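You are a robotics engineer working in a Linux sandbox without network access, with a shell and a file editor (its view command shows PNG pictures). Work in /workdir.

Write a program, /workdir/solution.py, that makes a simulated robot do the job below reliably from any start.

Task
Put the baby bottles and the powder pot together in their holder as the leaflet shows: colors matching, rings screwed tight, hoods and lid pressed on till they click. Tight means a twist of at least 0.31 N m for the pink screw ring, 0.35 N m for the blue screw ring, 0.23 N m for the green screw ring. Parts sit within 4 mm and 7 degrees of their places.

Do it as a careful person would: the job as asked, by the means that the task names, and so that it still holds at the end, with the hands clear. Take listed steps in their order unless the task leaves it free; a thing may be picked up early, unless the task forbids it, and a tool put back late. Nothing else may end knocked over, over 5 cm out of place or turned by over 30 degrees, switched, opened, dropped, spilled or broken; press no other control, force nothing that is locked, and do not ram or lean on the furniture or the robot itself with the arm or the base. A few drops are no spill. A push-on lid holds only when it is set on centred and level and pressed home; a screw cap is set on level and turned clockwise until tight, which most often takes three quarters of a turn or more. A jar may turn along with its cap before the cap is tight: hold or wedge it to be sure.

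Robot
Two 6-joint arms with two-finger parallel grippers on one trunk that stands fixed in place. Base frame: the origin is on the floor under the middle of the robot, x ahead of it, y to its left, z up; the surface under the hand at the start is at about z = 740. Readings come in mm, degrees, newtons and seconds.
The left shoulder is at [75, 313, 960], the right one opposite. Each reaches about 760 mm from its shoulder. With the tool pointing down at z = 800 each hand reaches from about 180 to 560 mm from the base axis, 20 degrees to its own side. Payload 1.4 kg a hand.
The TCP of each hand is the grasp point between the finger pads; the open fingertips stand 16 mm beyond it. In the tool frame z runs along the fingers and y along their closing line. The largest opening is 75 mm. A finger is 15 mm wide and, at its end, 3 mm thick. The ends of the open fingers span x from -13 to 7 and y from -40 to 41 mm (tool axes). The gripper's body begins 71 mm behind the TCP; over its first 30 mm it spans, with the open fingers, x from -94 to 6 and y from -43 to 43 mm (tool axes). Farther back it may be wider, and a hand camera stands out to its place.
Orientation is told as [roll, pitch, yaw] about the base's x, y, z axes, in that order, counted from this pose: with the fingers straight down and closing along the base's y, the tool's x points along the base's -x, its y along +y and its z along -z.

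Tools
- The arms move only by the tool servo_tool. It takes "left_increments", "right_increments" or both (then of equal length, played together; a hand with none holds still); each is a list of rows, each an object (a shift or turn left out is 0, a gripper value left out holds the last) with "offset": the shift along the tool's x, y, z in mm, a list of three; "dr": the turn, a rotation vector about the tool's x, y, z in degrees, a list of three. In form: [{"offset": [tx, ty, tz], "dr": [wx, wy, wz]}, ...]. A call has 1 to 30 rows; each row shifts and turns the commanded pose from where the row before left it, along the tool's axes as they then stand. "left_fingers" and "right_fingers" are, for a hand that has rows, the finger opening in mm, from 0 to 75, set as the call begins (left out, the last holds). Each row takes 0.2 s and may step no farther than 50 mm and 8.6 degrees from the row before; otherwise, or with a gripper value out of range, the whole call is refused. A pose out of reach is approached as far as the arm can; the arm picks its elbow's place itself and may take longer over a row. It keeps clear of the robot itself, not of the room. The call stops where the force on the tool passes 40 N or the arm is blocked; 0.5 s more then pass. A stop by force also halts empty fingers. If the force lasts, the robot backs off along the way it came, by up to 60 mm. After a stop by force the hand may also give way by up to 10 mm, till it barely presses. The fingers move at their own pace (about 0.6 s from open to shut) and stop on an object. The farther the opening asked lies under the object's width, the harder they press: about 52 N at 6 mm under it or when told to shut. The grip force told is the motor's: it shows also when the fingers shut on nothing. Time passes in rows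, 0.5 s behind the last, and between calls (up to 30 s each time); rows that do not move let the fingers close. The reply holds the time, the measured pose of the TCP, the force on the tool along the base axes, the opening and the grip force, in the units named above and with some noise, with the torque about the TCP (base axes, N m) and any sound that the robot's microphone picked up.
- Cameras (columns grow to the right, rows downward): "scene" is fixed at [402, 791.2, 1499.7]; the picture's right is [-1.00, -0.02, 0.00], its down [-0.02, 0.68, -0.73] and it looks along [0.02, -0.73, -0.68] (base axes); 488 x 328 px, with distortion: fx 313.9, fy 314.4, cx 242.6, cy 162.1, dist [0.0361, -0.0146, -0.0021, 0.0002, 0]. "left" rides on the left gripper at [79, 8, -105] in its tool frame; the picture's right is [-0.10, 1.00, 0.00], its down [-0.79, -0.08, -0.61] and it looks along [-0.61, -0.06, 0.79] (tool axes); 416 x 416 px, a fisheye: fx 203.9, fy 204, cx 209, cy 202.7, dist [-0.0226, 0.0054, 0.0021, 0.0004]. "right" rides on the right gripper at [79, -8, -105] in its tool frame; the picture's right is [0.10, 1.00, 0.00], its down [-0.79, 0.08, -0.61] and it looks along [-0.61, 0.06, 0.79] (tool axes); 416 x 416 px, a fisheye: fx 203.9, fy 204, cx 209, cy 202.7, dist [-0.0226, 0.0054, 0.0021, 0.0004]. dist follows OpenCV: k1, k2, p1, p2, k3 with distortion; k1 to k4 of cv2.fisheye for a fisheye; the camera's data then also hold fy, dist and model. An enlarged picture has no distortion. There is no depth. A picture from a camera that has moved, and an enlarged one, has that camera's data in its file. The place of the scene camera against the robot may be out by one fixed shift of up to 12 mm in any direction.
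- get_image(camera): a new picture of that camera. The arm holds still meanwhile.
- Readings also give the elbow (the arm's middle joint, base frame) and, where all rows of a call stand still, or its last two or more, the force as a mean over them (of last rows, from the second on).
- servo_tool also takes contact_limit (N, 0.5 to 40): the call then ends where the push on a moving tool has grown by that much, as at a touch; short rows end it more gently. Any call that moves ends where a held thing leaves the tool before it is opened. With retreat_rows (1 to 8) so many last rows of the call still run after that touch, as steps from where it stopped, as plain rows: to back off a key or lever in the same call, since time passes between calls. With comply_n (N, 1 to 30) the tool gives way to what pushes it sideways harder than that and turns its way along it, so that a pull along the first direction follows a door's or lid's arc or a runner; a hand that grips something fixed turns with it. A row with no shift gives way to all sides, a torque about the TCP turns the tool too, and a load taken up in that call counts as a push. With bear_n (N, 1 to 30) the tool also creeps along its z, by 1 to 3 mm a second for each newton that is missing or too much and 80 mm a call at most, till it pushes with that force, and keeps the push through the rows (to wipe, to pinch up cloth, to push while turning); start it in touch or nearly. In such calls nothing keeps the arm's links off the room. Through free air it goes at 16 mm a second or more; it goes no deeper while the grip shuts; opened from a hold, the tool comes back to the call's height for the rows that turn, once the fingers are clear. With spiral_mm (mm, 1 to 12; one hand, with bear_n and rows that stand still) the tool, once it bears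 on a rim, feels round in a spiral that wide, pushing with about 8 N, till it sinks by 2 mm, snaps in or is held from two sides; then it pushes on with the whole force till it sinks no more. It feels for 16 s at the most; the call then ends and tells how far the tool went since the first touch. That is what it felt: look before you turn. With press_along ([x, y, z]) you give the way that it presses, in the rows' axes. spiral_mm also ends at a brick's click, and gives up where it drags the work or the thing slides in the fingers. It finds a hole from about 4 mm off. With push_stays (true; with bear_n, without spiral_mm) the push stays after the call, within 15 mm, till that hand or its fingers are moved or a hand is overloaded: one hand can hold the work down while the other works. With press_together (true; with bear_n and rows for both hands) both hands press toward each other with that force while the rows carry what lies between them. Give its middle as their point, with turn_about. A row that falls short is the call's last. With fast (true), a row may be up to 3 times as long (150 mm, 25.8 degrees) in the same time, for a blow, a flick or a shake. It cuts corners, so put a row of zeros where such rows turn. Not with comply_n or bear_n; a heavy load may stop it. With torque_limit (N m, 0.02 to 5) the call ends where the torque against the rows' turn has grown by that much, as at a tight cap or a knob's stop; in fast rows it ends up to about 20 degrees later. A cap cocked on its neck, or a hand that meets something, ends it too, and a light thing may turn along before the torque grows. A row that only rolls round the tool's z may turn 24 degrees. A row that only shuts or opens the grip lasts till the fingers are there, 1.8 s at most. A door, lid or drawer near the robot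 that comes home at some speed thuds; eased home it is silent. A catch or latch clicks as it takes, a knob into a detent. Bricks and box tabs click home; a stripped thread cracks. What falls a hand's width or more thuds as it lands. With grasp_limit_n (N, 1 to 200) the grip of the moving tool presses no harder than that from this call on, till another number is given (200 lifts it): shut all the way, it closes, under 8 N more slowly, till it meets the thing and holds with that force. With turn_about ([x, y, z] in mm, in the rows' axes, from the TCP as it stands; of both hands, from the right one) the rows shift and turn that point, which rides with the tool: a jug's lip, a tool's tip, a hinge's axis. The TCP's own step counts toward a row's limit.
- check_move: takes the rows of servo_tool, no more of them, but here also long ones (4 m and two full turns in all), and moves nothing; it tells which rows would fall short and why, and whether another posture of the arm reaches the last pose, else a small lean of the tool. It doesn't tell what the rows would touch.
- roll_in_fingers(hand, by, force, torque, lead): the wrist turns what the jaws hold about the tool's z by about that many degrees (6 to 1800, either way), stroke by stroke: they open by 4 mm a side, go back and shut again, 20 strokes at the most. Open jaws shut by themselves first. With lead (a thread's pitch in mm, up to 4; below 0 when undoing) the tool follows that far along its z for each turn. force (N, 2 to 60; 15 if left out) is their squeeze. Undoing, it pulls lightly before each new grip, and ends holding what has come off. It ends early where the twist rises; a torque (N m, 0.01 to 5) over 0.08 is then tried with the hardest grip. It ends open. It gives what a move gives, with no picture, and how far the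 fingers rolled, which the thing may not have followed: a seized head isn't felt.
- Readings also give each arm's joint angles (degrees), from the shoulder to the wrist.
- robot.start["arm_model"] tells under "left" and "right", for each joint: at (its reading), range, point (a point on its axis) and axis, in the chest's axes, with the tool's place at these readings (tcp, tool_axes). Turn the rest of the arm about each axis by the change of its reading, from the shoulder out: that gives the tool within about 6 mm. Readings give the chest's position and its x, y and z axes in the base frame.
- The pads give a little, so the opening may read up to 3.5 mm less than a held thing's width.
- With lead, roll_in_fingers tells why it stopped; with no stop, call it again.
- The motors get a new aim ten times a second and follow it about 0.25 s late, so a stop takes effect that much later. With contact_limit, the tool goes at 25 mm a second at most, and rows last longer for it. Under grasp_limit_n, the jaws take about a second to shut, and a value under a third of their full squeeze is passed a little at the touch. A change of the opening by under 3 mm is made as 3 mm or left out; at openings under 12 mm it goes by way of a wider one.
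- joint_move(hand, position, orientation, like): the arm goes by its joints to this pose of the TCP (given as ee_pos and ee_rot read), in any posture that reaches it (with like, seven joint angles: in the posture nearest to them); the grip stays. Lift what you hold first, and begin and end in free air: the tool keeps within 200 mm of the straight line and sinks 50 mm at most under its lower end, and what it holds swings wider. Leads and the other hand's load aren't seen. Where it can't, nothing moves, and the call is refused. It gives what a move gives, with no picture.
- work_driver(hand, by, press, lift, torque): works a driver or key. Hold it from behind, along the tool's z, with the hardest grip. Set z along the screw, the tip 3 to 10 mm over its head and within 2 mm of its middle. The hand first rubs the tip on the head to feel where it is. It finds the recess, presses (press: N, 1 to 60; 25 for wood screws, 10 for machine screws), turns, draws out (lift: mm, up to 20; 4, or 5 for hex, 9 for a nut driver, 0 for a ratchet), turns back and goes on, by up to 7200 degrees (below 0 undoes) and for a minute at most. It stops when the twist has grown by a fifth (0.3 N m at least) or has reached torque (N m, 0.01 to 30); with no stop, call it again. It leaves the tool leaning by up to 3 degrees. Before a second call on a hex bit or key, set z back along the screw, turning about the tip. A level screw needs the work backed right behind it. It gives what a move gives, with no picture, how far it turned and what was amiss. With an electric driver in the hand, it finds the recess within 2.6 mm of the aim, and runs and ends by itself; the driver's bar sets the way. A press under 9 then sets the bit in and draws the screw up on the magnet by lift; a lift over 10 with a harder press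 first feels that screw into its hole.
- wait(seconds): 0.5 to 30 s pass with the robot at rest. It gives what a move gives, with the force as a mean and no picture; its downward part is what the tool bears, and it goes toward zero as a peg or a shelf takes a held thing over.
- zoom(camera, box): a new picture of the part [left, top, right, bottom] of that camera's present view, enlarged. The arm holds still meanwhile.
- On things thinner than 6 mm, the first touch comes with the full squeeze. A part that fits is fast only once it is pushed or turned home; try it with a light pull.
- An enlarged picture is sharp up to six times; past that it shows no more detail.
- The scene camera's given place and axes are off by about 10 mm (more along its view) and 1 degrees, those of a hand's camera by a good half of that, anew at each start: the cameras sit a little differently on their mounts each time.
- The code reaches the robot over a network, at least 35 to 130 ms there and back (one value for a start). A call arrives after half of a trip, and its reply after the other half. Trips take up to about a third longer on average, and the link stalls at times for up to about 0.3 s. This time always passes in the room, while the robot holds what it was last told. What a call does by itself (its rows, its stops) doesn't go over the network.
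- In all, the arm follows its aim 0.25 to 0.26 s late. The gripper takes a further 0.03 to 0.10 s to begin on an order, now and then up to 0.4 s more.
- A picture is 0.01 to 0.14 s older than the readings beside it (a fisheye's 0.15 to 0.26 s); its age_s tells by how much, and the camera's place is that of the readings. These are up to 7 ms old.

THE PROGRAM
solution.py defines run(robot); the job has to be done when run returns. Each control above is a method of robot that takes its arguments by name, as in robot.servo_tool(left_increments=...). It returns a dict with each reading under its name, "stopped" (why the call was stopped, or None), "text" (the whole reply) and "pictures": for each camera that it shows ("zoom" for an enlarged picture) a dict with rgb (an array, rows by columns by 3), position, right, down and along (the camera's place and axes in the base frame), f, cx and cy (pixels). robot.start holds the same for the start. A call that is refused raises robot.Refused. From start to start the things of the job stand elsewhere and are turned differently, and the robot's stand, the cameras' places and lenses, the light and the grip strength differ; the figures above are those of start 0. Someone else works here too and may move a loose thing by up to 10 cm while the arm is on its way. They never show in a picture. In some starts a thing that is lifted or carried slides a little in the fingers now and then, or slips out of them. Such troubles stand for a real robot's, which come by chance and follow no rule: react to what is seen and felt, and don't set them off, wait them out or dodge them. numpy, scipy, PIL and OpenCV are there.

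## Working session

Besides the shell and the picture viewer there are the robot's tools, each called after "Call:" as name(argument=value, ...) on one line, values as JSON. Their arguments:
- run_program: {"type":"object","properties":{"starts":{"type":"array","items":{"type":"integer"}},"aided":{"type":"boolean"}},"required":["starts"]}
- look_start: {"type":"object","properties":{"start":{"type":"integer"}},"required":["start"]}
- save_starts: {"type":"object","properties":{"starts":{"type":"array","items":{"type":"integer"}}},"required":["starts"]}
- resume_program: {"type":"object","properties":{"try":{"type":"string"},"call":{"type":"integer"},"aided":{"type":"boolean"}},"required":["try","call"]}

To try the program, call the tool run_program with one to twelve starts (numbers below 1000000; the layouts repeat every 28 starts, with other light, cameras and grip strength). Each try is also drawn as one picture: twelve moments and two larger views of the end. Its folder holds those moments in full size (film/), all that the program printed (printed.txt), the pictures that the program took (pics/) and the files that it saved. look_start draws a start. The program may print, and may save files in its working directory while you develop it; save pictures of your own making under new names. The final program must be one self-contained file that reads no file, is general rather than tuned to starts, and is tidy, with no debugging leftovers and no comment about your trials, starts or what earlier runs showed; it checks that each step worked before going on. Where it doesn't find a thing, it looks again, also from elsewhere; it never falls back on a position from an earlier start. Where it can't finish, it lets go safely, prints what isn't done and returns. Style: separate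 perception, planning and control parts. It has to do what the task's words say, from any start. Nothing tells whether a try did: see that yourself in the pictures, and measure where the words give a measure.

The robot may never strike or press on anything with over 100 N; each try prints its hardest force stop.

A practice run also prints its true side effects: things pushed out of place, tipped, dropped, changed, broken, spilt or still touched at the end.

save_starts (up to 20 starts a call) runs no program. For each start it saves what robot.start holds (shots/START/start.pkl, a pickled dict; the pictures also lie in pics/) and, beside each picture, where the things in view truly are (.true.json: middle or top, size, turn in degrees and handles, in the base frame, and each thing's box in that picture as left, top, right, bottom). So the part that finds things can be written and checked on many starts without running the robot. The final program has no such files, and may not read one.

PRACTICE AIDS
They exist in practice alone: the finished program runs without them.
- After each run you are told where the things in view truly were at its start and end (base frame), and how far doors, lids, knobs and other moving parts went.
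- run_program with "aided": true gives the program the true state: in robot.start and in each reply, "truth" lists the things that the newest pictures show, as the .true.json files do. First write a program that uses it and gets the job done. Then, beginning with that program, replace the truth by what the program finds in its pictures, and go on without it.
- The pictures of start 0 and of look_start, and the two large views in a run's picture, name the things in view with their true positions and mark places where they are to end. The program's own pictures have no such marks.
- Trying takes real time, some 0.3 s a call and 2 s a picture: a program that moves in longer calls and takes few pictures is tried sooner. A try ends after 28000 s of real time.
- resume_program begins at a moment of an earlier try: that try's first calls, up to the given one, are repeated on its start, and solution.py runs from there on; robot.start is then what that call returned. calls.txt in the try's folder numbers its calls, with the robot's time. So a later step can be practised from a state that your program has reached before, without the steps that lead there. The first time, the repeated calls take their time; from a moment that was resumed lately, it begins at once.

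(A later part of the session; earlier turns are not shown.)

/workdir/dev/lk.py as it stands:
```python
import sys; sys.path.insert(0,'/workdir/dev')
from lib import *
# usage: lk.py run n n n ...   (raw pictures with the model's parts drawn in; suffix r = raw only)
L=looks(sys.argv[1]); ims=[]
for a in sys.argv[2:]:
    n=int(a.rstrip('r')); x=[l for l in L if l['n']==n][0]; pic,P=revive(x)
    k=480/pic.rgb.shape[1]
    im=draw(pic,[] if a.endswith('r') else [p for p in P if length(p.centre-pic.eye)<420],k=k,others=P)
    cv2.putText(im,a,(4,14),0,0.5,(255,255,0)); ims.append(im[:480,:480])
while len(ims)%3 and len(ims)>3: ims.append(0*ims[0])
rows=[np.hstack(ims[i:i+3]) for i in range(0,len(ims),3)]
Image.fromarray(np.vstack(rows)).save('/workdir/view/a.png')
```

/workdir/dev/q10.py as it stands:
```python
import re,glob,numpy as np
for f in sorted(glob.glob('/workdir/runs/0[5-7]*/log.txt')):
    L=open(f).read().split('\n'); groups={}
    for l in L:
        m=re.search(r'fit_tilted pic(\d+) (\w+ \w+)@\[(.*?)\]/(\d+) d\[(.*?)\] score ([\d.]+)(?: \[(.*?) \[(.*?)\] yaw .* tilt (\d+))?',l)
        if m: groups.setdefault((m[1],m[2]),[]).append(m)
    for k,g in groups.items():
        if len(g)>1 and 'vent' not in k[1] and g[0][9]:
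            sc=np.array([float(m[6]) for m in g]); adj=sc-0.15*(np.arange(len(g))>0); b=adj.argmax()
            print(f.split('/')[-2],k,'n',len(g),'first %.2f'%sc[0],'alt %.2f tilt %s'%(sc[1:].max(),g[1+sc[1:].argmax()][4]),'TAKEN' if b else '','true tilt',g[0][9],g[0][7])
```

```bash
cd /workdir/dev; python3 q10.py | grep TAKEN | cut -c1-150; grep -n -A60 "Carry(.* yellow lid" ../runs/074_start184/log.txt | grep -v "fit_tilted.*score 0\.[0-2]" | cut -c1-200 | head -48
```

```text
052_start20 ('108', 'amber teat') n 6 first 0.47 alt 0.79 tilt 22 TAKEN true tilt 22 rubber teat
056_start43 ('149', 'amber teat') n 2 first 0.57 alt 0.76 tilt 5 TAKEN true tilt 15 rubber teat
056_start43 ('166', 'amber teat') n 6 first 0.53 alt 0.72 tilt 11 TAKEN true tilt 1 rubber teat
056_start44 ('200', 'green feeder') n 6 first 0.24 alt 0.69 tilt 1 TAKEN true tilt 1 green screw ring
056_start67 ('33', 'blue bottle') n 6 first 0.38 alt 0.62 tilt 1 TAKEN true tilt 1 blue baby bottle
057_start44 ('130', 'amber teat') n 6 first 0.37 alt 0.60 tilt 20 TAKEN true tilt 0 rubber teat
057_start44 ('134', 'amber teat') n 6 first 0.30 alt 0.54 tilt 19 TAKEN true tilt 1 rubber teat
057_start44 ('286', 'amber teat') n 4 first 0.52 alt 0.78 tilt 13 TAKEN true tilt 1 rubber teat
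057_start44 ('298', 'amber teat') n 6 first 0.33 alt 0.51 tilt 38 TAKEN true tilt 0 rubber teat
057_start68 ('48', 'cream pot') n 6 first 0.35 alt 0.52 tilt 33 TAKEN true tilt 35 milk powder pot
057_start68 ('142', 'amber teat') n 6 first 0.30 alt 0.54 tilt 16 TAKEN true tilt 0 rubber teat
057_start68 ('182', 'amber teat') n 6 first 0.26 alt 0.46 tilt 29 TAKEN true tilt 0 rubber teat
057_start68 ('186', 'amber teat') n 4 first 0.55 alt 0.78 tilt 6 TAKEN true tilt 1 rubber teat
057_start68 ('238', 'amber teat') n 6 first 0.36 alt 0.56 tilt 43 TAKEN true tilt 0 rubber teat
058_start68 ('267', 'amber teat') n 6 first 0.48 alt 0.71 tilt 5 TAKEN true tilt 2 rubber teat
058_start68 ('308', 'amber teat') n 6 first 0.30 alt 0.75 tilt 3 TAKEN true tilt 1 rubber teat
065_start67 ('28', 'blue ring') n 6 first 0.33 alt 0.70 tilt 2 TAKEN true tilt 2 blue screw ring
066_start111 ('229', 'green hood') n 3 first 0.52 alt 0.68 tilt 17 TAKEN true tilt 27 green bottle hood
066_start235 ('226', 'yellow lid') n 4 first 0.60 alt 0.93 tilt 5 TAKEN true tilt 6 pot lid
068_start263 ('213', 'yellow lid') n 4 first 0.41 alt 0.92 tilt 15 TAKEN true tilt 16 pot lid
074_start134 ('229', 'blue hood') n 6 first 0.48 alt 0.65 tilt 17 TAKEN true tilt 1 blue bottle hood
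074_start147 ('85', 'pink bottle') n 6 first 0.34 alt 0.69 tilt 7 TAKEN true tilt 8 pink baby bottle
851:1408.7 #808  take L Carry(left yellow lid@[533.6 146.5 746. ]/0 lean 22 -> seat [ 423. -135.  806.] lean 22 cost 3.7)
852-1416.9 #812    ~ judge pic207 Sight 0.90 yellow lid@[531.2 146.4 749. ]/0 d[-2.5 -0.1  3. ] [pot lid [535.0, 145.0, 746.0] yaw -49.0 tilt 0 z[740.0, 753.0]]
853-1421.1 #814    centre [ 0.2 -1.6 -1.5] -> [ 0.2 -1.6 -1.5] 0
854-1421.1 #814    DESC [-0.2  1.6  1.5] q3 89 droop [-0.  -0.1 -0.2  0.4  0.1 -0. ] calls 2 grace 0.0
855-1423.1 #815    . l 6 grasp_limit_n=59 left_fingers=0.0 T[527.3 149.6 763.7] yaw -19 lean 23 F [-0.45, 0.02, 2.07] M [-0.06, 0.08, -0.03] w 50.8 gf 52.7   
856-1424.7 #816    take -> True 
857-1424.7 #816  seat L yellow well@[ 423.1 -135.2  768. ]/0
858-1424.7 #816    sight_seat L yellow well@[ 423.1 -135.2  768. ]/0
859-1428.0 #818      ~ review pic208 moved ['pink well [10.  3.  0.]', 'blue well [10.  3.  0.]', 'green well [11.  3.  0.]', 'yellow well [11.  3.  0.]', 'cream pot [11.  3.  0.]', 'pink feeder [10. 
860-1428.0 #818      look_at_held L
861-1428.0 #819        ~ fit_tilted pic209 yellow lid@[ 439.8 -106.2  884.1]/0 d[-0.4  0.4 -1.2] score 0.99 [pot lid [434.0, -109.0, 881.0] yaw -72.0 tilt 2 z[873.0, 889.0]]
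862-1428.0 #819        look_at_held -> None inside [ 4.6 -0.1 21.8] axis [-38.   0. -92.]
863-1428.0 #820      ~ fit_parts pic210 ['well', 'pot'] Fit q0.46 s0.70 d[-0.1 -0.5  3.5]
864-1428.0 #820      sight_seat -> T[ 431.4 -129.6  825.4] yaw -44 lean 23 
865-1428.0 #820    lower_on L yellow well@[ 434.5 -132.   768. ]/0 T[ 431.4 -129.6  825.4] yaw -44 lean 23 0.00
866-1430.5 #822      ~ fit_tilted pic211 yellow lid@[ 436.6 -133.   847.9]/0 d[-0.6  0.8  0.8] score 0.89 [pot lid [431.0, -136.0, 843.0] yaw -72.0 tilt 1 z[836.0, 849.0]]
867-1430.5 #822      ~ fit_parts pic211 ['well', 'pot'] Fit q0.41 s0.66 d[-0.4 -0.8 -5.2]
868-1430.5 #822      ~ fit_parts pic211 ['well', 'pot'] Fit q0.43 s0.66 d[-0.4 -0.8 -5.2]
869-1430.5 #822      GATE pic211 lid prior [434.39, -132.47, 803.53] d [0. 0. 0.]
870-1433.1 #824      ~ fit_tilted pic212 yellow lid@[ 434.4 -131.1  827. ]/2 d[-0.3  0.7  0.4] score 0.94 [pot lid [429.0, -136.0, 823.0] yaw -72.0 tilt 2 z[815.0, 830.0]]
871-1433.1 #824      ~ fit_parts pic212 ['well', 'pot'] Fit q0.50 s0.39 d[ 0.2  0.5 -1.3]
872-1433.1 #824      GATE pic212 lid prior [434.39, -132.47, 803.53] d [ 0.2  0.5 -1.3]
873-1434.8 #825      centre [  0.4  -0.9 -18.7] -> [ -1.7   0.5 -15.9] 1
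874-1438.4 #827      . push l 5 T[ 432.4 -132.3  833.1] yaw -44 lean 24 F [2.0, -2.5, 7.5] w 50.6  
875-1438.4 #827        is_down False
876-1438.4 #827        lowered [ 0.1 -2.3 10.3]
877-1455.3 #828      . l 4 bear_n=8 spiral_mm=4 T[ 427.3 -135.   831.8] yaw -44 lean 27 F [0.01, 0.19, 8.66] M [0.17, 0.15, -0.03] w 50.6 gf 51.9   {'the left tool went since the first touch': [0.7, 0
878-1455.3 #828        is_down False
879-1455.3 #828        lowered [-4.5 -5.6  9.2]
880-1455.3 #828      lower_on -> ([ 434.6 -131.9  802.3], False) 
881-1457.4 #830    sight_seat L yellow well@[ 434.5 -132.   768. ]/0
882-1458.6 #832      look_at_held L
883-1458.6 #833        ~ fit_tilted pic214 yellow lid@[ 448.1 -108.9  880.3]/3 d[ 0.6 -1.1 -0.9] score 1.00 [pot lid [442.0, -112.0, 877.0] yaw -73.0 tilt 5 z[867.0, 886.0]]
884-1458.6 #833        look_at_held -> None inside [ 5.3 -0.1 21.1] axis [-46.   1. -89.]
885-1458.6 #834      ~ fit_parts pic215 ['well', 'pot'] Fit q0.47 s0.70 d[ 0.3 -1.5  3.4]
886-1458.6 #834      sight_seat -> T[ 431.5 -129.5  824.6] yaw -49 lean 27 
887-1458.6 #834    lower_on L yellow well@[ 434.5 -131.6  768. ]/0 T[ 431.5 -129.5  824.6] yaw -49 lean 27 0.00
888-1460.5 #836      ~ fit_tilted pic216 yellow lid@[ 435.8 -127.3  839.7]/2 d[0.  0.  0.2] score 0.63 [pot lid [438.0, -128.0, 837.0] yaw -76.0 tilt 2 z[829.0, 845.0]]
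889-1460.5 #836      ~ fit_parts pic216 ['well', 'pot'] Fit q0.09 s0.29 d[-0.6  0.6 -0.2]
890-1460.5 #836      ~ fit_parts pic216 ['well', 'pot'] Fit q0.29 s0.40 d[-8.8 -6.7 -3. ]
891-1460.5 #836      GATE pic216 lid prior [434.79, -133.05, 803.39] d [0. 0. 0.]
898-1462.7 #838      ~ fit_parts pic217 ['well', 'pot'] Fit q0.06 s0.30 d[ 0.  -0.3  0.8]
899-1462.7 #838      ~ fit_parts pic217 ['well', 'pot'] Fit q0.06 s0.30 d[-0.1 -0.3  0.9]
900-1462.7 #838      GATE pic217 lid prior [434.79, -133.05, 803.39] d [0. 0. 0.]
901-1464.6 #839      centre [-0.7 -2.6 -9.7] -> [ -3.1   2.1 -14.4] 1
902-1468.2 #841      . push l 5 T[ 435.4 -134.4  832. ] yaw -49 lean 29 F [-1.6, 1.0, 8.9] w 50.4  
903-1468.2 #841        is_down False
904-1468.2 #841        lowered [ 4.  -5.5  7.7]
```

```bash
cd /workdir/dev; OMP_NUM_THREADS=1 python3 lk.py 074_start184 208 211 212 216 217 222; sed -n 905,1010p ../runs/074_start184/log.txt | grep -v "fit_tilted.*score 0\.[0-2]\|fit_parts\|look_at_held\|is_down\|GATE\|sight_seat\|lower_on" | cut -c1-170 | head -50
```

```text
1484.9 #842      . l 4 bear_n=8 spiral_mm=4 T[ 434.5 -135.   831.2] yaw -49 lean 31 F [-0.04, 0.01, 9.05] M [0.09, 0.04, -0.02] w 50.4 gf 51.5   {'the left tool went sinc
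1484.9 #842        lowered [ 3.4 -6.8  7.1]
1488.2 #847        ~ fit_tilted pic219 yellow lid@[ 418.7 -159.9  887.3]/2 d[-0.3  0.3  0. ] score 0.97 [pot lid [412.0, -164.0, 884.0] yaw -78.0 tilt 4 z[875.0, 893.0]]
1490.4 #850      ~ fit_tilted pic221 yellow lid@[ 433.5 -132.3  849.6]/1 d[-0.2 -0.1  0.1] score 0.80 [pot lid [436.0, -133.0, 845.0] yaw -77.0 tilt 1 z[838.0, 853.0]]
1494.6 #853      centre [  0.9   1.8 -14.8] -> [ -1.1   2.6 -15.4] 1
1498.2 #855      . push l 5 T[ 432.4 -132.7  832.2] yaw -50 lean 32 F [-0.5, 0.5, 9.6] w 50.4  
1498.2 #855        lowered [ 1.3 -5.5  8.4]
1514.9 #856      . l 4 bear_n=8 spiral_mm=4 T[ 431.8 -132.7  831.3] yaw -50 lean 35 F [-0.01, 0.02, 9.07] M [0.08, 0.08, -0.06] w 50.4 gf 52.0   {'the left tool went sinc
1514.9 #856        lowered [ 1.2 -6.4  7.8]
1518.5 #861        ~ fit_tilted pic224 yellow lid@[ 451.2 -156.2  882.6]/2 d[ 0.2  0.  -0.2] score 0.98 [pot lid [445.0, -160.0, 878.0] yaw -77.0 tilt 4 z[869.0, 887.0]]
1520.8 #864      ~ fit_tilted pic226 yellow lid@[ 433.5 -136.   850.7]/0 d[ 0.1 -0.4 -0.3] score 0.97 [pot lid [433.0, -139.0, 848.0] yaw -77.0 tilt 1 z[840.0, 855.0]]
1529.9 #870      centre [ 4.2 -0.7 -8.6] -> [ -0.3   1.1 -13.4] 4
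1533.5 #872      . push l 5 T[ 435.1 -133.5  831.8] yaw -50 lean 36 F [-0.9, 0.1, 8.0] w 50.4  
1533.5 #872        lowered [ 5.4 -6.9  7.5]
1550.2 #873      . l 4 bear_n=8 spiral_mm=4 T[ 434.8 -134.4  830.4] yaw -49 lean 37 F [-0.21, 0.21, 8.94] M [0.08, 0.1, -0.02] w 50.4 gf 51.4   {'the left tool went since
1550.2 #873        lowered [ 5.4 -8.3  6.3]
1552.2 #875    MISHAP it does not go into its place
1552.2 #875  let_go
1552.2 #875    put_away L
1560.3 #878      . push l 5 T[525.4 151.7 762.8] yaw -50 lean 34 F [-1.5, 0.4, 7.9] w 50.4  
1562.1 #879      . push l 0 T[525.3 151.5 762.8] yaw -50 lean 34 F [-0.4, 0.3, 1.2] w 50.4  
1566.4 #882  === step, cpu 173
1566.4 #882  take L Carry(left yellow lid@[529.7 146.7 746. ]/0 lean 10 -> rest [ 334. -126.  746.] lean 10 cost 1.3)
1574.1 #886    ~ judge pic229 Sight 0.90 yellow lid@[538.6 149.5 749. ]/0 d[0.6 0.3 3. ] [pot lid [535.0, 145.0, 746.0] yaw -76.0 tilt 0 z[740.0, 753.0]]
1577.9 #888    centre [-0.3 -0.3  0.2] -> [-0.3 -0.3  0.2] 0
1577.9 #888    DESC [ 0.3  0.3 -0.2] q3 61 droop [-0.1  0.1 -0.5  0.4 -0.1 -0.1] calls 2 grace 0.0
1579.9 #889    . l 6 grasp_limit_n=59 left_fingers=0.0 T[536.8 150.2 761.2] yaw -20 lean 10 F [-0.82, 0.44, 1.94] M [-0.07, 0.0, -0.01] w 51.0 gf 52.9   
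1581.5 #890    take -> True 
1581.5 #890  relay L yellow lid@[ 333.8 -126.   746. ]/0
1587.0 #893      ~ fit_tilted pic231 yellow lid@[ 332.6 -125.5  787.6]/1 d[-0.4  0.8 -0.1] score 0.93 [pot lid [334.0, -126.0, 786.0] yaw -116.0 tilt 1 z[779.0, 793.0]]
1592.9 #896    . push l 5 T[ 335.5 -124.   760.7] yaw -79 lean 9 F [-0.2, -0.6, 6.6] w 51.0  
1594.7 #897    . push l 0 T[ 335.4 -123.3  760.5] yaw -80 lean 9 F [1.8, -2.5, 3.3] w 51.0  
1597.4 #899  === step, cpu 178
1597.4 #899  take R Carry(right yellow lid@[ 335.6 -124.7  746. ]/0 lean -7 -> seat [ 426. -133.  806.] lean -7 cost 2.7)
1611.7 #905    ~ judge pic233 Sight 0.95 yellow lid@[ 335.7 -125.7  747.1]/0 d[ 0.1 -1.   1.1] [pot lid [337.0, -125.0, 746.0] yaw -136.0 tilt 0 z[740.0, 753.0]]
1615.5 #907    centre [-0.4  0.2 -0.6] -> [-0.4  0.2 -0.6] 0
1615.5 #907    DESC [ 0.4 -0.2  0.6] q3 127 droop [-0.  -0.2 -0.4 -0.1  0.   0. ] calls 2 grace 0.0
1617.5 #908    . r 6 grasp_limit_n=59 right_fingers=0.0 T[ 334.4 -125.6  759.2] yaw 150 lean -8 F [-0.5, -0.62, 1.67] M [0.03, 0.05, 0.0] w 50.8 gf 52.5   
1619.1 #909    take -> True 
1619.1 #909  seat R yellow well@[ 427.4 -134.4  768. ]/0
1627.8 #913        ~ fit_tilted pic235 yellow lid@[ 450.7 -179.7  855.6]/1 d[-0.7  0.3  0.8] score 0.96 [pot lid [452.0, -180.0, 853.0] yaw 69.0 tilt 0 z[847.0, 860.0]]
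1629.8 #916      ~ fit_tilted pic237 yellow lid@[ 426.2 -137.6  838.7]/3 d[ 0.1 -0.1 -0.8] score 0.96 [pot lid [427.0, -138.0, 838.0] yaw 69.0 tilt 0 z[831.0, 844.0]]
1632.0 #918      ~ fit_tilted pic238 yellow lid@[ 425.4 -136.6  818.3]/3 d[-0.   0.1  0.1] score 0.96 [pot lid [426.0, -137.0, 817.0] yaw 69.0 tilt 1 z[810.0, 824.0]]
1638.5 #922      centre [  1.    2.8 -13.1] -> [  1.7   0.7 -13. ] 4
1642.1 #924      . r 6  T[ 428.  -136.1  820.5] yaw -5 lean -7 F [-1.39, -0.64, 7.3] M [-0.08, 0.08, 0.01] w 50.8 gf 52.9 snap  
1642.1 #924      . push r 5 T[ 428.  -136.1  820.5] yaw -5 lean -7 F [-1.3, -0.2, 7.6] w 50.8 snap 
1642.1 #924        lowered [-0.1 -1.7  3.3]
```

View /workdir/view/a.png

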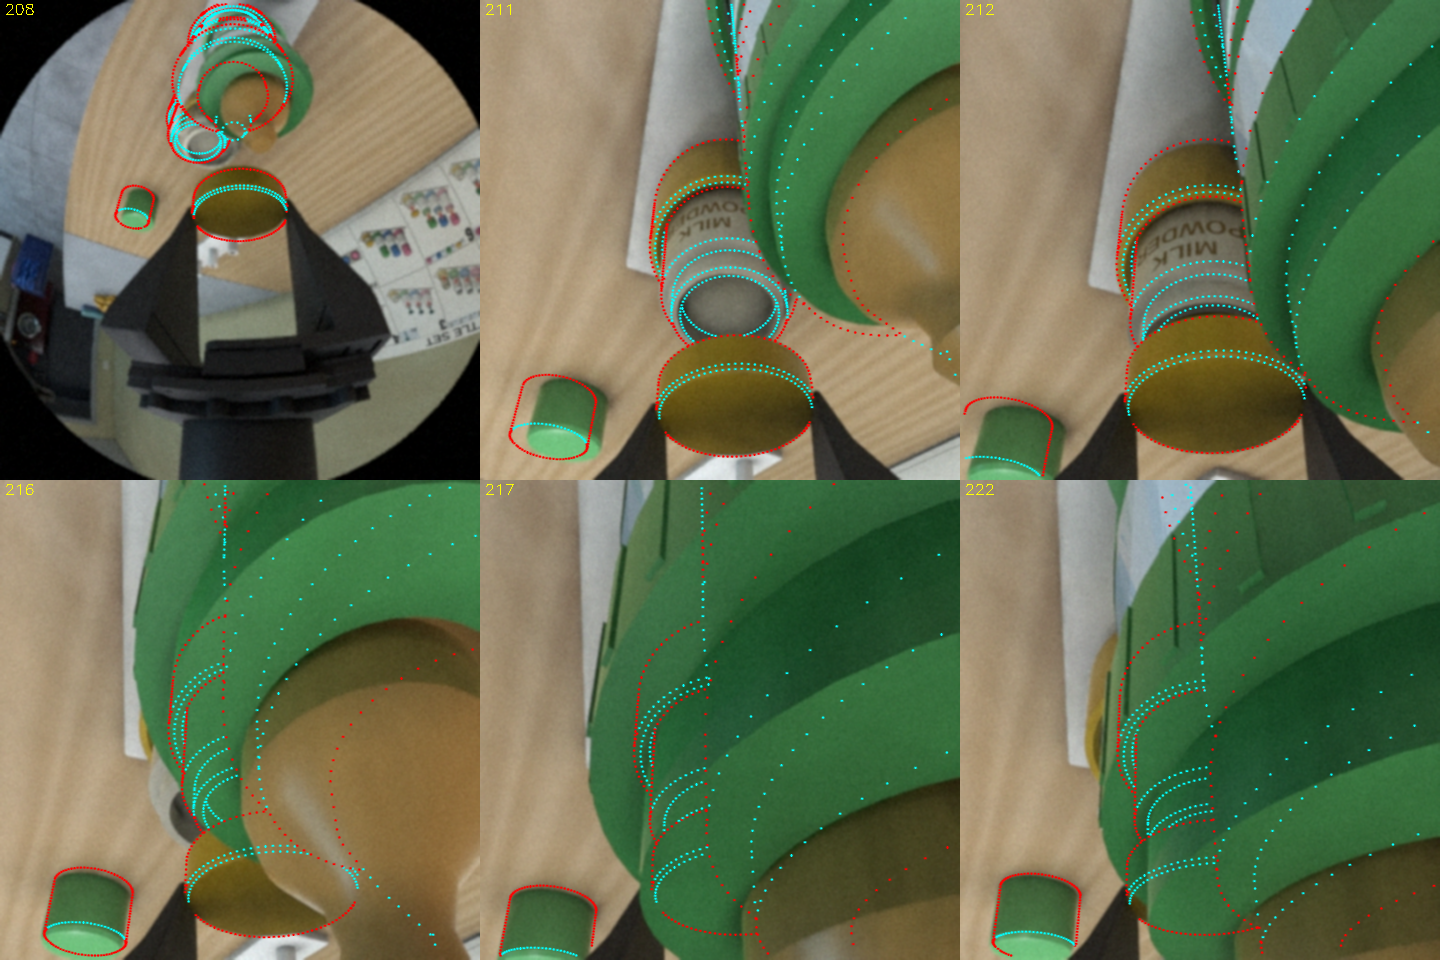

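```bash
cd /workdir; ls; wc -l src/*.py; cat src/g_closeup.py
```

```text
bak
dev
exp
log.txt
looks.pkl
pics
runs
shots
solution.py
src
src_051
src_061
src_065
src_068
src_074
src_old
start0
view
   216 src/a_geometry.py
   261 src/b_models.py
   299 src/c_vision.py
   120 src/d_calibration.py
   211 src/e_search.py
   119 src/f_room.py
   159 src/g_closeup.py
   532 src/h_plan.py
   277 src/i_control.py
   674 src/j_job.py
  2868 total


# =============================================================================
# Perception: close looks and things that have moved
# =============================================================================

# The radius and the height of a ring on each kind of part that shows its colour from above.
RIMS = {"well": (30, 26), "bottle": (26, 80), "pot": (22, 55), "vent": (13, 90), "teat": (9, 16), "ring": (21, 19),
        "feeder": (21, 120), "hood": (22, 40), "lid": (22, 12)}


def framing(lens, camera, parts, margin, floor):
    """The square of a camera's view that holds what of the parts lies over a height, with a margin in mm."""
    points = np.vstack([part.skin for part in parts])
    points = apply(inverse(camera), points[points[:, 2] > floor])
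    pixels = lens.project(points)
    low, high = pixels.min(0), pixels.max(0)
    half = np.clip(max(high - low) / 2 + margin * lens.focal[0] / length(points.mean(0)), 35, 130)
    middle = np.clip((low + high) / 2, half, lens.size - half)
    return np.round(np.r_[middle - half, middle + half]).astype(int).tolist()


def grounded(part):
    """The part's pose, put on the table unless it is seen well over it; a stretched arm sags and sees all too high."""
    gap = part.skin[:, 2].min() - TABLE
    return shifted(part.pose, -gap * Z) if gap < (16 if part.loose else 4) else part.pose


def misread(q, seen, part):
    """Whether a part only seems to lie elsewhere, as the readings of a stretched arm are least true."""
    return q[2] < 42 and length(flat(seen.centre - part.centre)) < 22


def shift_all(parts, motion):
    for part in parts:
        part.pose = pose(apply(motion, part.foot), turn(turn_vector(motion[:3, :3] @ part.pose[:3, :3])))


def level_part(motion, point):
    """What a motion does within the table's plane, at a point."""
    return shifted(turned(pose(), about(2, heading(motion[:3, 0])), point), flat(apply(motion, point) - point))


def fit_tilted(picture, part, others, search, spread, tilt, axes=np.eye(3), pivot=None):
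    """The part as it is fitted with the given freedom, and the score of that."""
    for _ in range(3 if part.kind == "vent" else 1):   # seen end on, a vent shows its tilt only faintly
        fit = fit_parts(picture, [part], search, spread, tilt, others, axes, pivot)
        part = part.at(fit.motion @ part.pose)
    return part, float(np.sqrt(fit.quality * overlap(picture, part, others)))


def fit_loose(picture, part, others):
    """The sighting of a part on the table, which may be nearer or farther than was thought."""
    best = first = judge(picture, part, 12.0, others, 2.0)
    for share in (0.0, -0.06, -0.12, 0.06):
        if best.score < 0.8:
            guess = first.part.at(shifted(first.part.pose, share * (part.centre - picture.eye)))
            sighting = judge(picture, guess, 12.0, others, 8.0)
            best = sighting if sighting.score > max(best.score, first.score + 0.08) else best
    return best


def fit_held(picture, part, others):
    """The part as it truly sits between the fingers, where it may have slid, swung and been squashed."""
    axes, pivot = picture.tool[:3, :3], apply(picture.tool, 8.0 * Z)
    across = axes[:, 1] @ part.pose[:3, :3]
    soft = 0.6 * part.shape.soft < picture.opening < part.shape.soft - 0.8
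    give = 1 - (picture.opening + 0.8) / part.shape.soft if soft else 0.0
    squash = pose(rotation=np.eye(3) - give * np.outer(across, across))

    def fitted(angle, search, spread, swing):
        guess = part.at(turned(part.pose, turn(angle * axes[:, 1]), pivot) @ squash)
        found, score = fit_tilted(picture, guess, others, search, spread, swing, axes, pivot)
        return part.at(found.pose @ np.linalg.inv(squash)), score

    vent, teat = part.kind == "vent", part.kind == "teat"
    best = fitted(0, 6.0, (3, 1, 2), 12.0 if vent else (0.7, 0.7 if teat else 3, 0.7))
    for angle in (0, -12, 12, -26, 26):
        if best[1] < 0.6:
            found, score = fitted(angle, 16.0, (10, 1, 10), 12.0 if vent else (2, 6, 2))
            best = max(best, (found, score - 0.15), key=lambda option: option[1])
    return best


def fit_seated(picture, part, others):
    """The part as it sits on its stack, maybe askew, and the score of that."""
    best = fit_tilted(picture, part, others, 9.0, (6, 6, 4), (3, 3, 0))
    for angle in range(0, 360, 60):
        if best[1] < 0.55:
            guess = part.at(shifted(turned(part.pose, turn(22 * direction(angle)), part.foot), 6 * Z))
            found, score = fit_tilted(picture, guess, others, 14.0, (10, 10, 5), (9, 9, 0))
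            best = max(best, (found, score - 0.08), key=lambda option: option[1])
    return best


def rim_search(picture, parts, middle):
    """The motion that best lays the parts' rims on their colours, within a hand's width of where they were."""
    cell = 4.0
    line, radii = cell * np.arange(-70, 71), cell * np.hypot(*np.indices((21, 21)) - 10)
    moves = np.array(box(line[42:-42], line[42:-42], np.arange(-60.0, 61.0, 3.0)))
    scores = 0.0
    for part in parts:
        (radius, height), offset = RIMS[part.kind], part.foot - middle
        pixels = picture.pixels(middle + np.reshape(box(line, line, [offset[2] + height]), (len(line), -1, 3)))
        rim = (np.abs(radii - radius) < 2.6).astype(np.float32)
        match = cv2.filter2D(sample(picture.paint(part), pixels) * picture.lens.covers(pixels), -1, rim / rim.sum())
        places = moves + length(flat(offset)) * direction(heading(offset) + moves[:, 2])
        cells = np.round(places[:, :2] / cell).astype(int) + 70
        scores = scores + match[cells[:, 0], cells[:, 1]]
    move = moves[scores.argmax()]
    return shifted(turned(pose(), about(2, move[2]), middle), flat(move))


def follow_holder(picture, fixed, others):
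    """Moves the wells and what is in them to where the picture shows them."""
    middle = np.mean([part.foot for part in fixed if part.kind == "well"], 0)

    def fitted(motion):
        fit = fit_parts(picture, [part.at(motion @ part.pose) for part in fixed], 9.0, (15, 15, 2), (0, 0, 4), others)
        return fit.quality, level_part(fit.motion @ motion, middle)

    shown = sum(outline(picture, part, others + [p for p in fixed if p is not part]).share
                for part in fixed if length(part.foot - picture.eye) < 430 and picture.sees(part.centre, -20))
    if shown > 1.5:
        best = fitted(pose())
        if best[0] < 0.45:
            quality, motion = fitted(rim_search(picture, fixed, middle))
            best = (quality, motion) if quality > best[0] + 0.08 else best
        if best[0] > 0.3:
            shift_all(fixed, best[1])


def follow_part(picture, part, others):
    """Moves a loose part to where the picture shows it."""
    if (length(part.centre - picture.eye) > 430 or not picture.sees(part.centre, 15)
            or outline(picture, part, others).share < 0.7):
        return
    best = judge(picture, part, 8.0, others, 2.0)
    if best.score < 0.45:
        near = [s for s in detect(picture, [(part.kind, part.colour)], others, True)
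                if length(s.part.centre - part.centre) < 150 and s.score > max(0.55, best.score + 0.2)]
        best = max([best] + near, key=lambda sighting: sighting.score)
    found = best.part
    gap, sight = found.skin[:, 2].min() - TABLE, found.centre - picture.eye
    vague = length(sight) > 230 and part.kind != "vent"   # its size in the picture hardly tells its distance
    place = shifted(found.pose, -gap / sight[2] * sight) if vague and 4 < gap < 25 else grounded(found)
    seen = part.at(place)
    if best.score > 0.55 and length(seen.centre - part.centre) > 5 and not misread(picture.q, seen, part):
        part.pose = place


def review(picture, parts, carried):
    """Brings the places of the parts that are not carried up to date with a wide picture."""
    fixed = [part for part in parts if not part.loose and part not in carried]
    if fixed:
        follow_holder(picture, fixed, [p for p in parts if p not in fixed])
    for part in parts:
        if part.loose and part not in carried:
            follow_part(picture, part, [p for p in parts if p is not part])
```

```bash
cd /workdir; sed -n 1,420p src/j_job.py
```

```text
# =============================================================================
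# The job
# =============================================================================

# Where a hand looks from in a survey: its bearing and reach from the arm's base, its height, lean and roll.
SURVEY = ((0, 260, 1000, 8, 0), (20, 250, 1000, 8, 70), (35, 300, 1015, 14, 0), (22, 470, 1025, 24, -70),
          (15, 470, 1025, 24, 80), (0, 430, 1025, 24, 0), (-15, 470, 1025, 24, -80), (-22, 470, 1025, 24, 70),
          (-35, 300, 1015, 14, 0), (-20, 250, 1000, 8, -70))
FINGER_REGION = [95, 115, 325, 345]
TIGHT = {"pink": 0.31, "blue": 0.35, "green": 0.23}
THREAD = 860.0   # how far a ring is turned to be sure that it is down
SQUEEZE = 19.0   # how far it is then turned against the steadied bottle, with the teat's rim giving way
PUSH_ON = ("hood", "lid")
BARE = ("well", "bottle", "pot")   # tops that are best located together with their well
ATTEMPTS = 5
MOST_STEPS = 110
SETBACKS = (Mishap, ArithmeticError, LookupError, ValueError)   # a fit or a plan may also break down on its data


def survey_joints(hand, bearing, reach, height, lean, roll):
    position = flat(arm_base(hand)) + reach * direction(bearing) + height * Z
    return inverse_kinematics(hand, pose(position, tool_rotation(bearing, lean) @ about(2, roll)))


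def parking_pose(hand):
    return pose([230.0, 470.0 * SIDE[hand], 1000.0], tool_rotation(35.0 * SIDE[hand], 0.0))


def attempt(action, *arguments):
    try:
        action(*arguments)
    except SETBACKS as setback:
        print(f"{action.__name__.replace('_', ' ')}: {setback}")


class Job:
    """Takes the leaflet's steps one by one, and looks at or feels the outcome of each.

    fast holds the feeders that are tight and the hoods and lid that have clicked. unsure is set when things
    may lie elsewhere than is known; doubted are parts that may no longer be on their stacks.
    """

    def __init__(self, robot):
        self.body = Body(robot)
        self.arms = self.body.arms
        self.parts, self.doubted, self.fast = [], [], set()
        self.planner = self.hold = None
        self.failures, self.hops = Counter(), Counter()
        self.surveys, self.unsure, self.holder_set = 0, False, False

    @property
    def missing(self):
        return lacking(self.parts, self.planner.stacks if self.planner else STACKS)

    # ----- Looking -----

    def fit_cameras(self):
        """Finds how the cameras sit on the hands, from pictures of the fingers."""
        self.body.move({hand: [survey_joints(hand, *SURVEY[0])] for hand in SIDE})
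        shots = {hand: [] for hand in SIDE}
        for opening in (WIDEST, 24.0):
            self.body.play(dict.fromkeys(SIDE, 3 * [pose()]), left_fingers=opening, right_fingers=opening)
            for hand, arm in self.arms.items():
                shots[hand].append((arm.enlarged(FINGER_REGION), arm.opening))
        for hand, arm in self.arms.items():
            arm.model.mount = fit_mount(arm.model.mount, shots[hand])

    def survey(self):
        """Wide pictures of the whole table, from other places each time."""
        pictures, swing, way = [], 5.0 * (self.surveys % 3 - 3 * (self.surveys % 3 == 2)), (-1) ** self.surveys
        self.surveys += 1
        for bearing, reach, height, lean, roll in SURVEY:
            routes = {hand: [survey_joints(hand, bearing + swing, reach, height, lean, way * roll)] for hand in SIDE}
            if self.body.move(routes, left_fingers=4, right_fingers=4) not in (None, FELL_SHORT):
                raise Mishap("an arm was stopped while looking round")
            pictures += [arm.picture() for arm in self.arms.values()]
        return pictures

    def take_stock(self):
        pictures = [Picture(self.body.reply["pictures"][hand], arm) for hand, arm in self.arms.items()]
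        self.fit_cameras()
        for picture in pictures:
            picture.locate()
        while self.missing and self.surveys < 2 or not self.parts and self.surveys < 4:
            pictures += self.survey()
            found = take_stock(pictures)
            self.parts[:] = found if any(part.kind == "well" for part in found) else []
        if not self.parts:
            raise Mishap("the holder was not found")
        for part in self.parts:
            part.pose = grounded(part)
        models = {hand: arm.model for hand, arm in self.arms.items()}
        self.planner = Planner(models, Room(pictures, self.parts), self.parts)

    def look_round(self):
        """Looks over the whole table again for parts that have moved or fallen."""
        for arm in self.arms.values():
            self.park(arm)
        pictures = self.survey()
        for picture in pictures:
            review(picture, self.parts, [])
        unseen = [part for part in self.parts if (part.loose or part in self.doubted)
                  and len(cross_check(pictures, [part], self.planner.others(part))) < 2]
        self.parts[:] = [part for part in self.parts if not (part.loose and part in unseen)]
        known = [part for part in self.parts if part not in unseen]
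        for part in seek(pictures, lacking(known, self.planner.stacks), known, True):
            if any(length(flat(p.centre - part.centre)) < 20 for p in unseen if not p.loose):
                continue
            if (part.kind, part.colour) not in self.missing:
                self.parts.remove([p for p in unseen if p.name == part.name and p in self.parts][0])
            self.parts.append(part.at(grounded(part)))
        self.unsure, self.doubted = False, []

    def glance(self, arm):
        """Follows what has moved within the hand's view; tells how far the holder has."""
        carried = self.carried()
        before = np.array([well.foot for well in self.planner.wells])
        review(arm.picture(), self.parts, carried)
        moved = length(np.array([well.foot for well in self.planner.wells]) - before).max()
        self.holder_set &= moved < 30
        return moved

    def carried(self):
        """The parts in the hand, with their poses brought up to date."""
        if self.hold is None:
            return []
        load = self.planner.moving_with(self.hold.part)
        shift_all(load, self.arms[self.hold.hand].tool @ self.hold.inside @ inverse(self.hold.part.pose))
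        return load

    def look_at(self, arm, part, guess):
        """The part as it is seen from close by."""
        sighting = fit_loose(arm.close_up([guess], 16), guess, self.planner.others(part))
        if sighting.score < 0.35:
            self.unsure = True
            raise Mishap("it is not where it was seen before")
        return sighting.part

    def look_at_held(self, arm):
        hold = self.hold
        self.carried()
        found, score = fit_held(arm.close_up([hold.part], 12), hold.part, self.planner.others(hold.part))
        if score > 0.3:
            hold.inside = inverse(arm.tool) @ found.pose

    def look_at_stack(self, arm, stack):
        """Where a stack's foot would be under its top, as that is seen from close by; None if it is not seen."""
        self.carried()
        bare = stack[-1].kind in BARE
        shown = stack if bare else stack[1:]
        picture, others = arm.close_up(shown, 12), self.planner.others(*shown)
        fit = fit_parts(picture, shown, 10.0, (10, 10, 2.0), 0.0 if bare else (1.5, 1.5, 0), others)
        top = shown[-1].at(fit.motion @ shown[-1].pose)
        there = fit.quality > 0.25 and (bare or overlap(picture, top, others) > 0.3)
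        return stack[0].foot + top.centre - shown[-1].centre if there else None

    def look_at_seat(self, arm, well, seat):
        """The seat's place as it is seen from just over it, in one picture with the held part."""
        hold, stack = self.hold, self.planner.stack(well)
        self.carried()
        offset = seat - hold.part.seated(well).foot - hold.handling.early * Z
        stack = stack if stack[-1].kind in BARE else stack[1:]
        shown = [part.at(shifted(part.pose, offset)) for part in stack]
        picture = arm.close_up([hold.part, *shown], 8, seat[2] - 55)
        others = self.planner.others(*stack, hold.part)
        found, score = fit_held(picture, hold.part, others + shown)
        if score > 0.5:
            hold.inside = inverse(arm.tool) @ found.pose
        for search, spread, least in ((7.0, 4, 0.45), (20.0, 12, 0.52)):
            fit = fit_parts(picture, shown, search, (spread, spread, 2.0), 0.0, others + self.carried())
            shift = apply(fit.motion, seat) - seat
            if fit.quality > least and length(flat(shift)) < search and abs(shift[2]) < 5:
                return seat + shift
        return seat

    def doubt(self, stack):
        self.unsure, self.doubted = True, stack[1:]
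        return Mishap(f"the {stack[-1].name} is not where it was seen before")

    # ----- Moving -----

    def park(self, arm):
        if length((arm.tool - parking_pose(arm.hand))[:3, 3]) > 25:
            self.follow(arm, parking_pose(arm.hand), arm.opening)

    def travel(self, arm, tool, opening=None):
        """Takes the tool through the air to a pose, with the other arm out of the way."""
        for other in self.arms.values():
            if other is not arm:
                self.park(other)
        self.follow(arm, tool, opening)

    def follow(self, arm, tool, opening):
        hold = self.hold if self.hold and self.hold.hand == arm.hand else None
        obstacles = self.planner.others(*self.carried()) if hold else self.parts
        level = hold and hold.part.kind != "vent" and min(hold.part.axis[2], (tool @ hold.inside)[2, 2]) > 0.9
        upright = hold.inside[:3, 2] if level else None
        goal = arm.model.nearest(tool)
        if joint_room(goal) < -2:
            raise Mishap("it is out of reach")
        route = self.planner.route(arm.hand, arm.q, goal, max(opening or 0, arm.opening), obstacles,
                                   hold.skin if hold else np.zeros((0, 3)), upright)
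        fingers = {} if hold else {arm.hand + "_fingers": float(np.clip(opening, 0, WIDEST))}
        self.check(arm, arm.move(route, 30.0 if hold else 42.0, **fingers))

    def check(self, arm, stopped=None):
        """Makes sure that a move has met nothing and that the hand still holds what it held."""
        if self.hold and self.hold.hand == arm.hand and not arm.holds(self.hold.handling):
            self.carried()
            self.hold.part.pose = self.hold.origin
            self.hold, self.unsure = None, True
            raise Mishap("it slipped out of the fingers")
        if stopped:
            self.unsure = True
            raise Mishap(f"the {arm.hand} arm was stopped")

    def rise(self, arm, height, **options):
        """Takes the tool straight up or down, as far as the arm reaches."""
        tools = shifted(arm.tool, np.linspace(0, height, 6)[:, None] * Z)
        reached = np.flatnonzero(joint_room(arm.model.nearest(tools)) > -1)
        if len(reached) and reached[-1]:
            stopped = arm.line(tools[reached[-1]], **options)
            self.check(arm, None if options else stopped)
            if height > 0:
                arm.adapt(2.5)

    def descend(self, arm, tool, height):
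        """Lowers the open hand to a pose, with a halt at which the arm's droop is felt."""
        self.check(arm, arm.line(shifted(tool, 0.7 * height * Z), shifted(tool, 14 * Z), speed=14.0, rest=2))
        self.settle(arm, tool, (2.5, 2.8, 3.2, 4.0, 5.5))

    def settle(self, arm, tool, tolerances):
        """Brings the hand to rest at a pose that is near, with one try for each tolerance."""
        for within in tolerances:
            arm.adapt()
            self.check(arm, arm.line(tool, speed=7.0, rest=2 if arm.q[2] > 36 else 8))   # a straight elbow creeps
            if abs(arm.tool[2, 3] - tool[2, 3]) < within and arm.q[2] > 46:
                arm.centre(np.zeros(3), tool[:3, 3], 1.8)
            if np.abs(arm.tool - tool)[:3, 3].max() < within:
                return
        raise Mishap("the hand does not get to it")

    def release(self, arm, height):
        opening = self.hold.handling.opening
        self.hold = None
        arm.open(opening)
        self.rise(arm, height)

    # ----- Taking and setting down -----

    def take(self, arm, carry):
        """Grips a part and lifts it. Tells False, with nothing touched, if things have moved since the plan."""
        part, handling, height = carry.part, carry.handling, approach_height(carry.part)
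        planned = part.frame @ carry.grasp
        self.travel(arm, shifted(planned, height * Z), handling.opening)
        self.glance(arm)
        if length((part.frame @ carry.grasp - planned)[:3, 3]) > 30:
            return False
        seen = self.look_at(arm, part, part)
        if not misread(arm.q, seen, part):
            shift_all(self.planner.moving_with(part), grounded(seen) @ inverse(part.pose))
        if not self.planner.still_fits(carry):
            return False
        self.descend(arm, seen.frame @ carry.grasp, height)
        if arm.q[2] < 36:   # a stretched arm is best guided by sight
            seen = self.look_at(arm, part, seen)
            if np.abs(arm.tool - seen.frame @ carry.grasp)[:3, 3].max() > 2.2:
                self.settle(arm, seen.frame @ carry.grasp, np.linspace(2.2, 3.2, 8))
        tool = seen.frame @ carry.grasp
        place = self.rest_on_rim(arm, seen.frame, 11.0) if handling is HANDLING["teat"] else seen.frame
        if not arm.grip(handling):
            self.rise(arm, height)
            raise Mishap("the fingers did not get hold of it")
        inside = inverse(arm.tool) @ place
        inside = shifted(inside, -(inverse(arm.tool) @ tool)[1, 3] * Y)
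        self.hold, part.well = Hold(arm.hand, part, handling, inside, inside, part.pose), None
        self.rise(arm, height)
        return True

    @staticmethod
    def rest_on_rim(arm, place, depth):
        """Slides the fingers loosely down a teat till their tips bear on its rim; tells the teat's pose then."""
        arm.open(SHAPES["teat"].soft + 1)
        arm.bear_down(depth)
        tips = apply(arm.tool, np.array(box([-7.5, 7.5], [0], [FINGERTIP])))
        return shifted(place, (tips[:, 2].min() - TEAT_RIM - place[2, 3]) * Z)

    def lay_down(self, arm, end):
        """Puts what the hand holds on the table."""
        hold = self.hold
        self.check(arm, arm.line(shifted(end, 25 * Z), shifted(end, 2.5 * Z), speed=12.0))
        if hold.handling.force > 24:
            arm.push(hold.foot, 5)
        rest = hold.part.at(arm.tool @ hold.inside)
        rest.pose = shifted(rest.frame, (TABLE - rest.at(rest.frame).skin[:, 2].min()) * Z)
        shift_all(self.carried(), rest.pose @ inverse(hold.part.pose))
        self.release(arm, approach_height(rest))

    def relay(self, arm, goal):
        """Brings what the hand holds to a resting place."""
        for look in (True, False):
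            end = self.planner.stance(self.hold, goal, arm.tool)
            if end is None:
                raise Mishap("there is no room to put it down")
            if look:
                self.travel(arm, shifted(end, 45 * Z))
                self.glance(arm)
                if goal.kind != "well":
                    self.look_at_held(arm)
        self.travel(arm, shifted(end, 40 * Z))
        self.lay_down(arm, end)

    def seat_stance(self, arm, well):
        end = self.planner.stance(self.hold, self.hold.part.seated(well), arm.tool)
        if end is None:
            raise Mishap("its place can't be reached")
        return end

    def sight_seat(self, arm, well):
        """Looks at the held part and at its stack; tells the tool's pose at the seat."""
        hold, stack, tried = self.hold, self.planner.stack(well), []
        for _ in range(4):
            hover = shifted(self.seat_stance(arm, well), hold.handling.lift * Z)
            tried.append(self.planner.viewpoint(hold, hover, stack[-1], tried))
            self.travel(arm, tried[-1])
            if self.glance(arm) > 25:
                continue
            self.look_at_held(arm)
            if hold.part.kind == "teat" and abs(hold.foot[0]) > 7.5:
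                raise Mishap("it sits at the edge of the fingers")
            foot = self.look_at_stack(arm, stack)
            if foot is not None:
                return shifted(self.seat_stance(arm, well), foot - well.foot)
        raise self.doubt(stack)

    def close_in(self, arm, well, end):
        """Brings the held part from high over its seat to just over it, by sight; tells the seat's place."""
        hold, handling = self.hold, self.hold.handling
        seat = apply(end, hold.foot)
        self.travel(arm, shifted(end, handling.lift * Z))
        seat = np.r_[self.look_at_seat(arm, well, seat)[:2], seat[2]]
        for _ in range(3):
            over = shifted(end, seat - apply(end, hold.foot))
            tools = [shifted(over, height * Z) for height in (arm.tool[2, 3] - over[2, 3], handling.gate)]
            self.check(arm, arm.line(*tools, speed=10.0, rest=2))
            arm.adapt(0.8)
            before, seat = seat, self.look_at_seat(arm, well, seat)
            if length(flat(seat - before)) < 4.5:
                break
        return seat

    def lower_on(self, arm, well, end, aside):
        """Lowers the held part onto its seat, or that far aside of it; tells the seat's place and if it is down."""
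        hold, kind = self.hold, self.hold.part.kind
        seat = self.close_in(arm, well, end)
        point = apply(hold.inside, hold.part.shape.centre * (kind == "vent"))
        aside = aside * unit(flat(arm.tool[:3, 0]))
        arm.centre(point, seat + aside, 0.7)
        if kind == "teat":
            seat = self.look_at_seat(arm, well, seat)
            arm.centre(point, seat + aside, 0.7)
            if length(flat(seat + aside - apply(arm.tool, hold.foot))) > 2.6:   # it would be tipped off the knob
                return seat, False
        self.check(arm, arm.line(shifted(arm.tool, (seat - apply(arm.tool, hold.foot))[2] * Z), speed=6.0, rest=1))
        if kind == "teat":
            return seat, self.slide_on(arm, seat)
        if kind == "vent":
            self.look_at_held(arm)
        else:
            self.check(arm, arm.push(hold.foot, 5))
            if not self.is_down(arm, seat):
                arm.feel_round()
                self.check(arm)
        return seat, self.is_down(arm, seat)

    def is_down(self, arm, seat):
        there = arm.tool @ self.hold.inside
        return there[2, 3] - seat[2] < self.hold.handling.leeway and angle_between(there[:3, 2], Z) < 12

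    def slide_on(self, arm, seat):
        """Pushes a teat down by its rim, as it fits the vent's knob only while it is round.

        Tells if it is on the knob; it sits low then, and can't be squeezed flat. If not, the fingers have it again.
        """
        hold, place = self.hold, arm.tool @ self.hold.inside
        place = self.rest_on_rim(arm, place, place[2, 3] - seat[2] + hold.handling.early + 3)
        arm.shut(hold.handling)
        self.check(arm)
        hold.inside = inverse(arm.tool) @ place
        return place[2, 3] < seat[2] - 2.5 or arm.opening > hold.handling.width + 1.2

    def clicked(self, heard):
        """Whether there has been a click since that many sounds were heard."""
        return any("snap" in sound or "click" in sound for sound in self.body.sounds[heard:])

    def press(self, arm, point, heard):
        """Presses down ever harder at a point in tool axes, till there is a click; tells if there was one."""
        first = apply(arm.tool, point)
        for force in (11, 17, 22, 27, 32):
            strayed = length((apply(arm.tool, point) - first) * [1.0, 1.0, 0.5]) > 8
            if self.clicked(heard) or strayed or arm.push(point, force):
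                break
        arm.relax()
        return self.clicked(heard)

    def seat(self, arm, well):
        """Sets what the hand holds in its place, and presses it home if it is a hood or the lid."""
        part, lift, heard = self.hold.part, self.hold.handling.lift, len(self.body.sounds)
        for aside in (0.0, 0.0, 2.0, -2.0):
            seat, down = self.lower_on(arm, well, self.sight_seat(arm, well), aside)
            if down or part.kind in PUSH_ON and self.clicked(heard):
                break
            self.rise(arm, lift)
        else:
            raise Mishap("it does not go into its place")
        if part.kind in PUSH_ON and self.press(arm, self.hold.foot, heard):
            self.fast.add(part)
        part.pose, part.well = part.seated(well).pose, well
```

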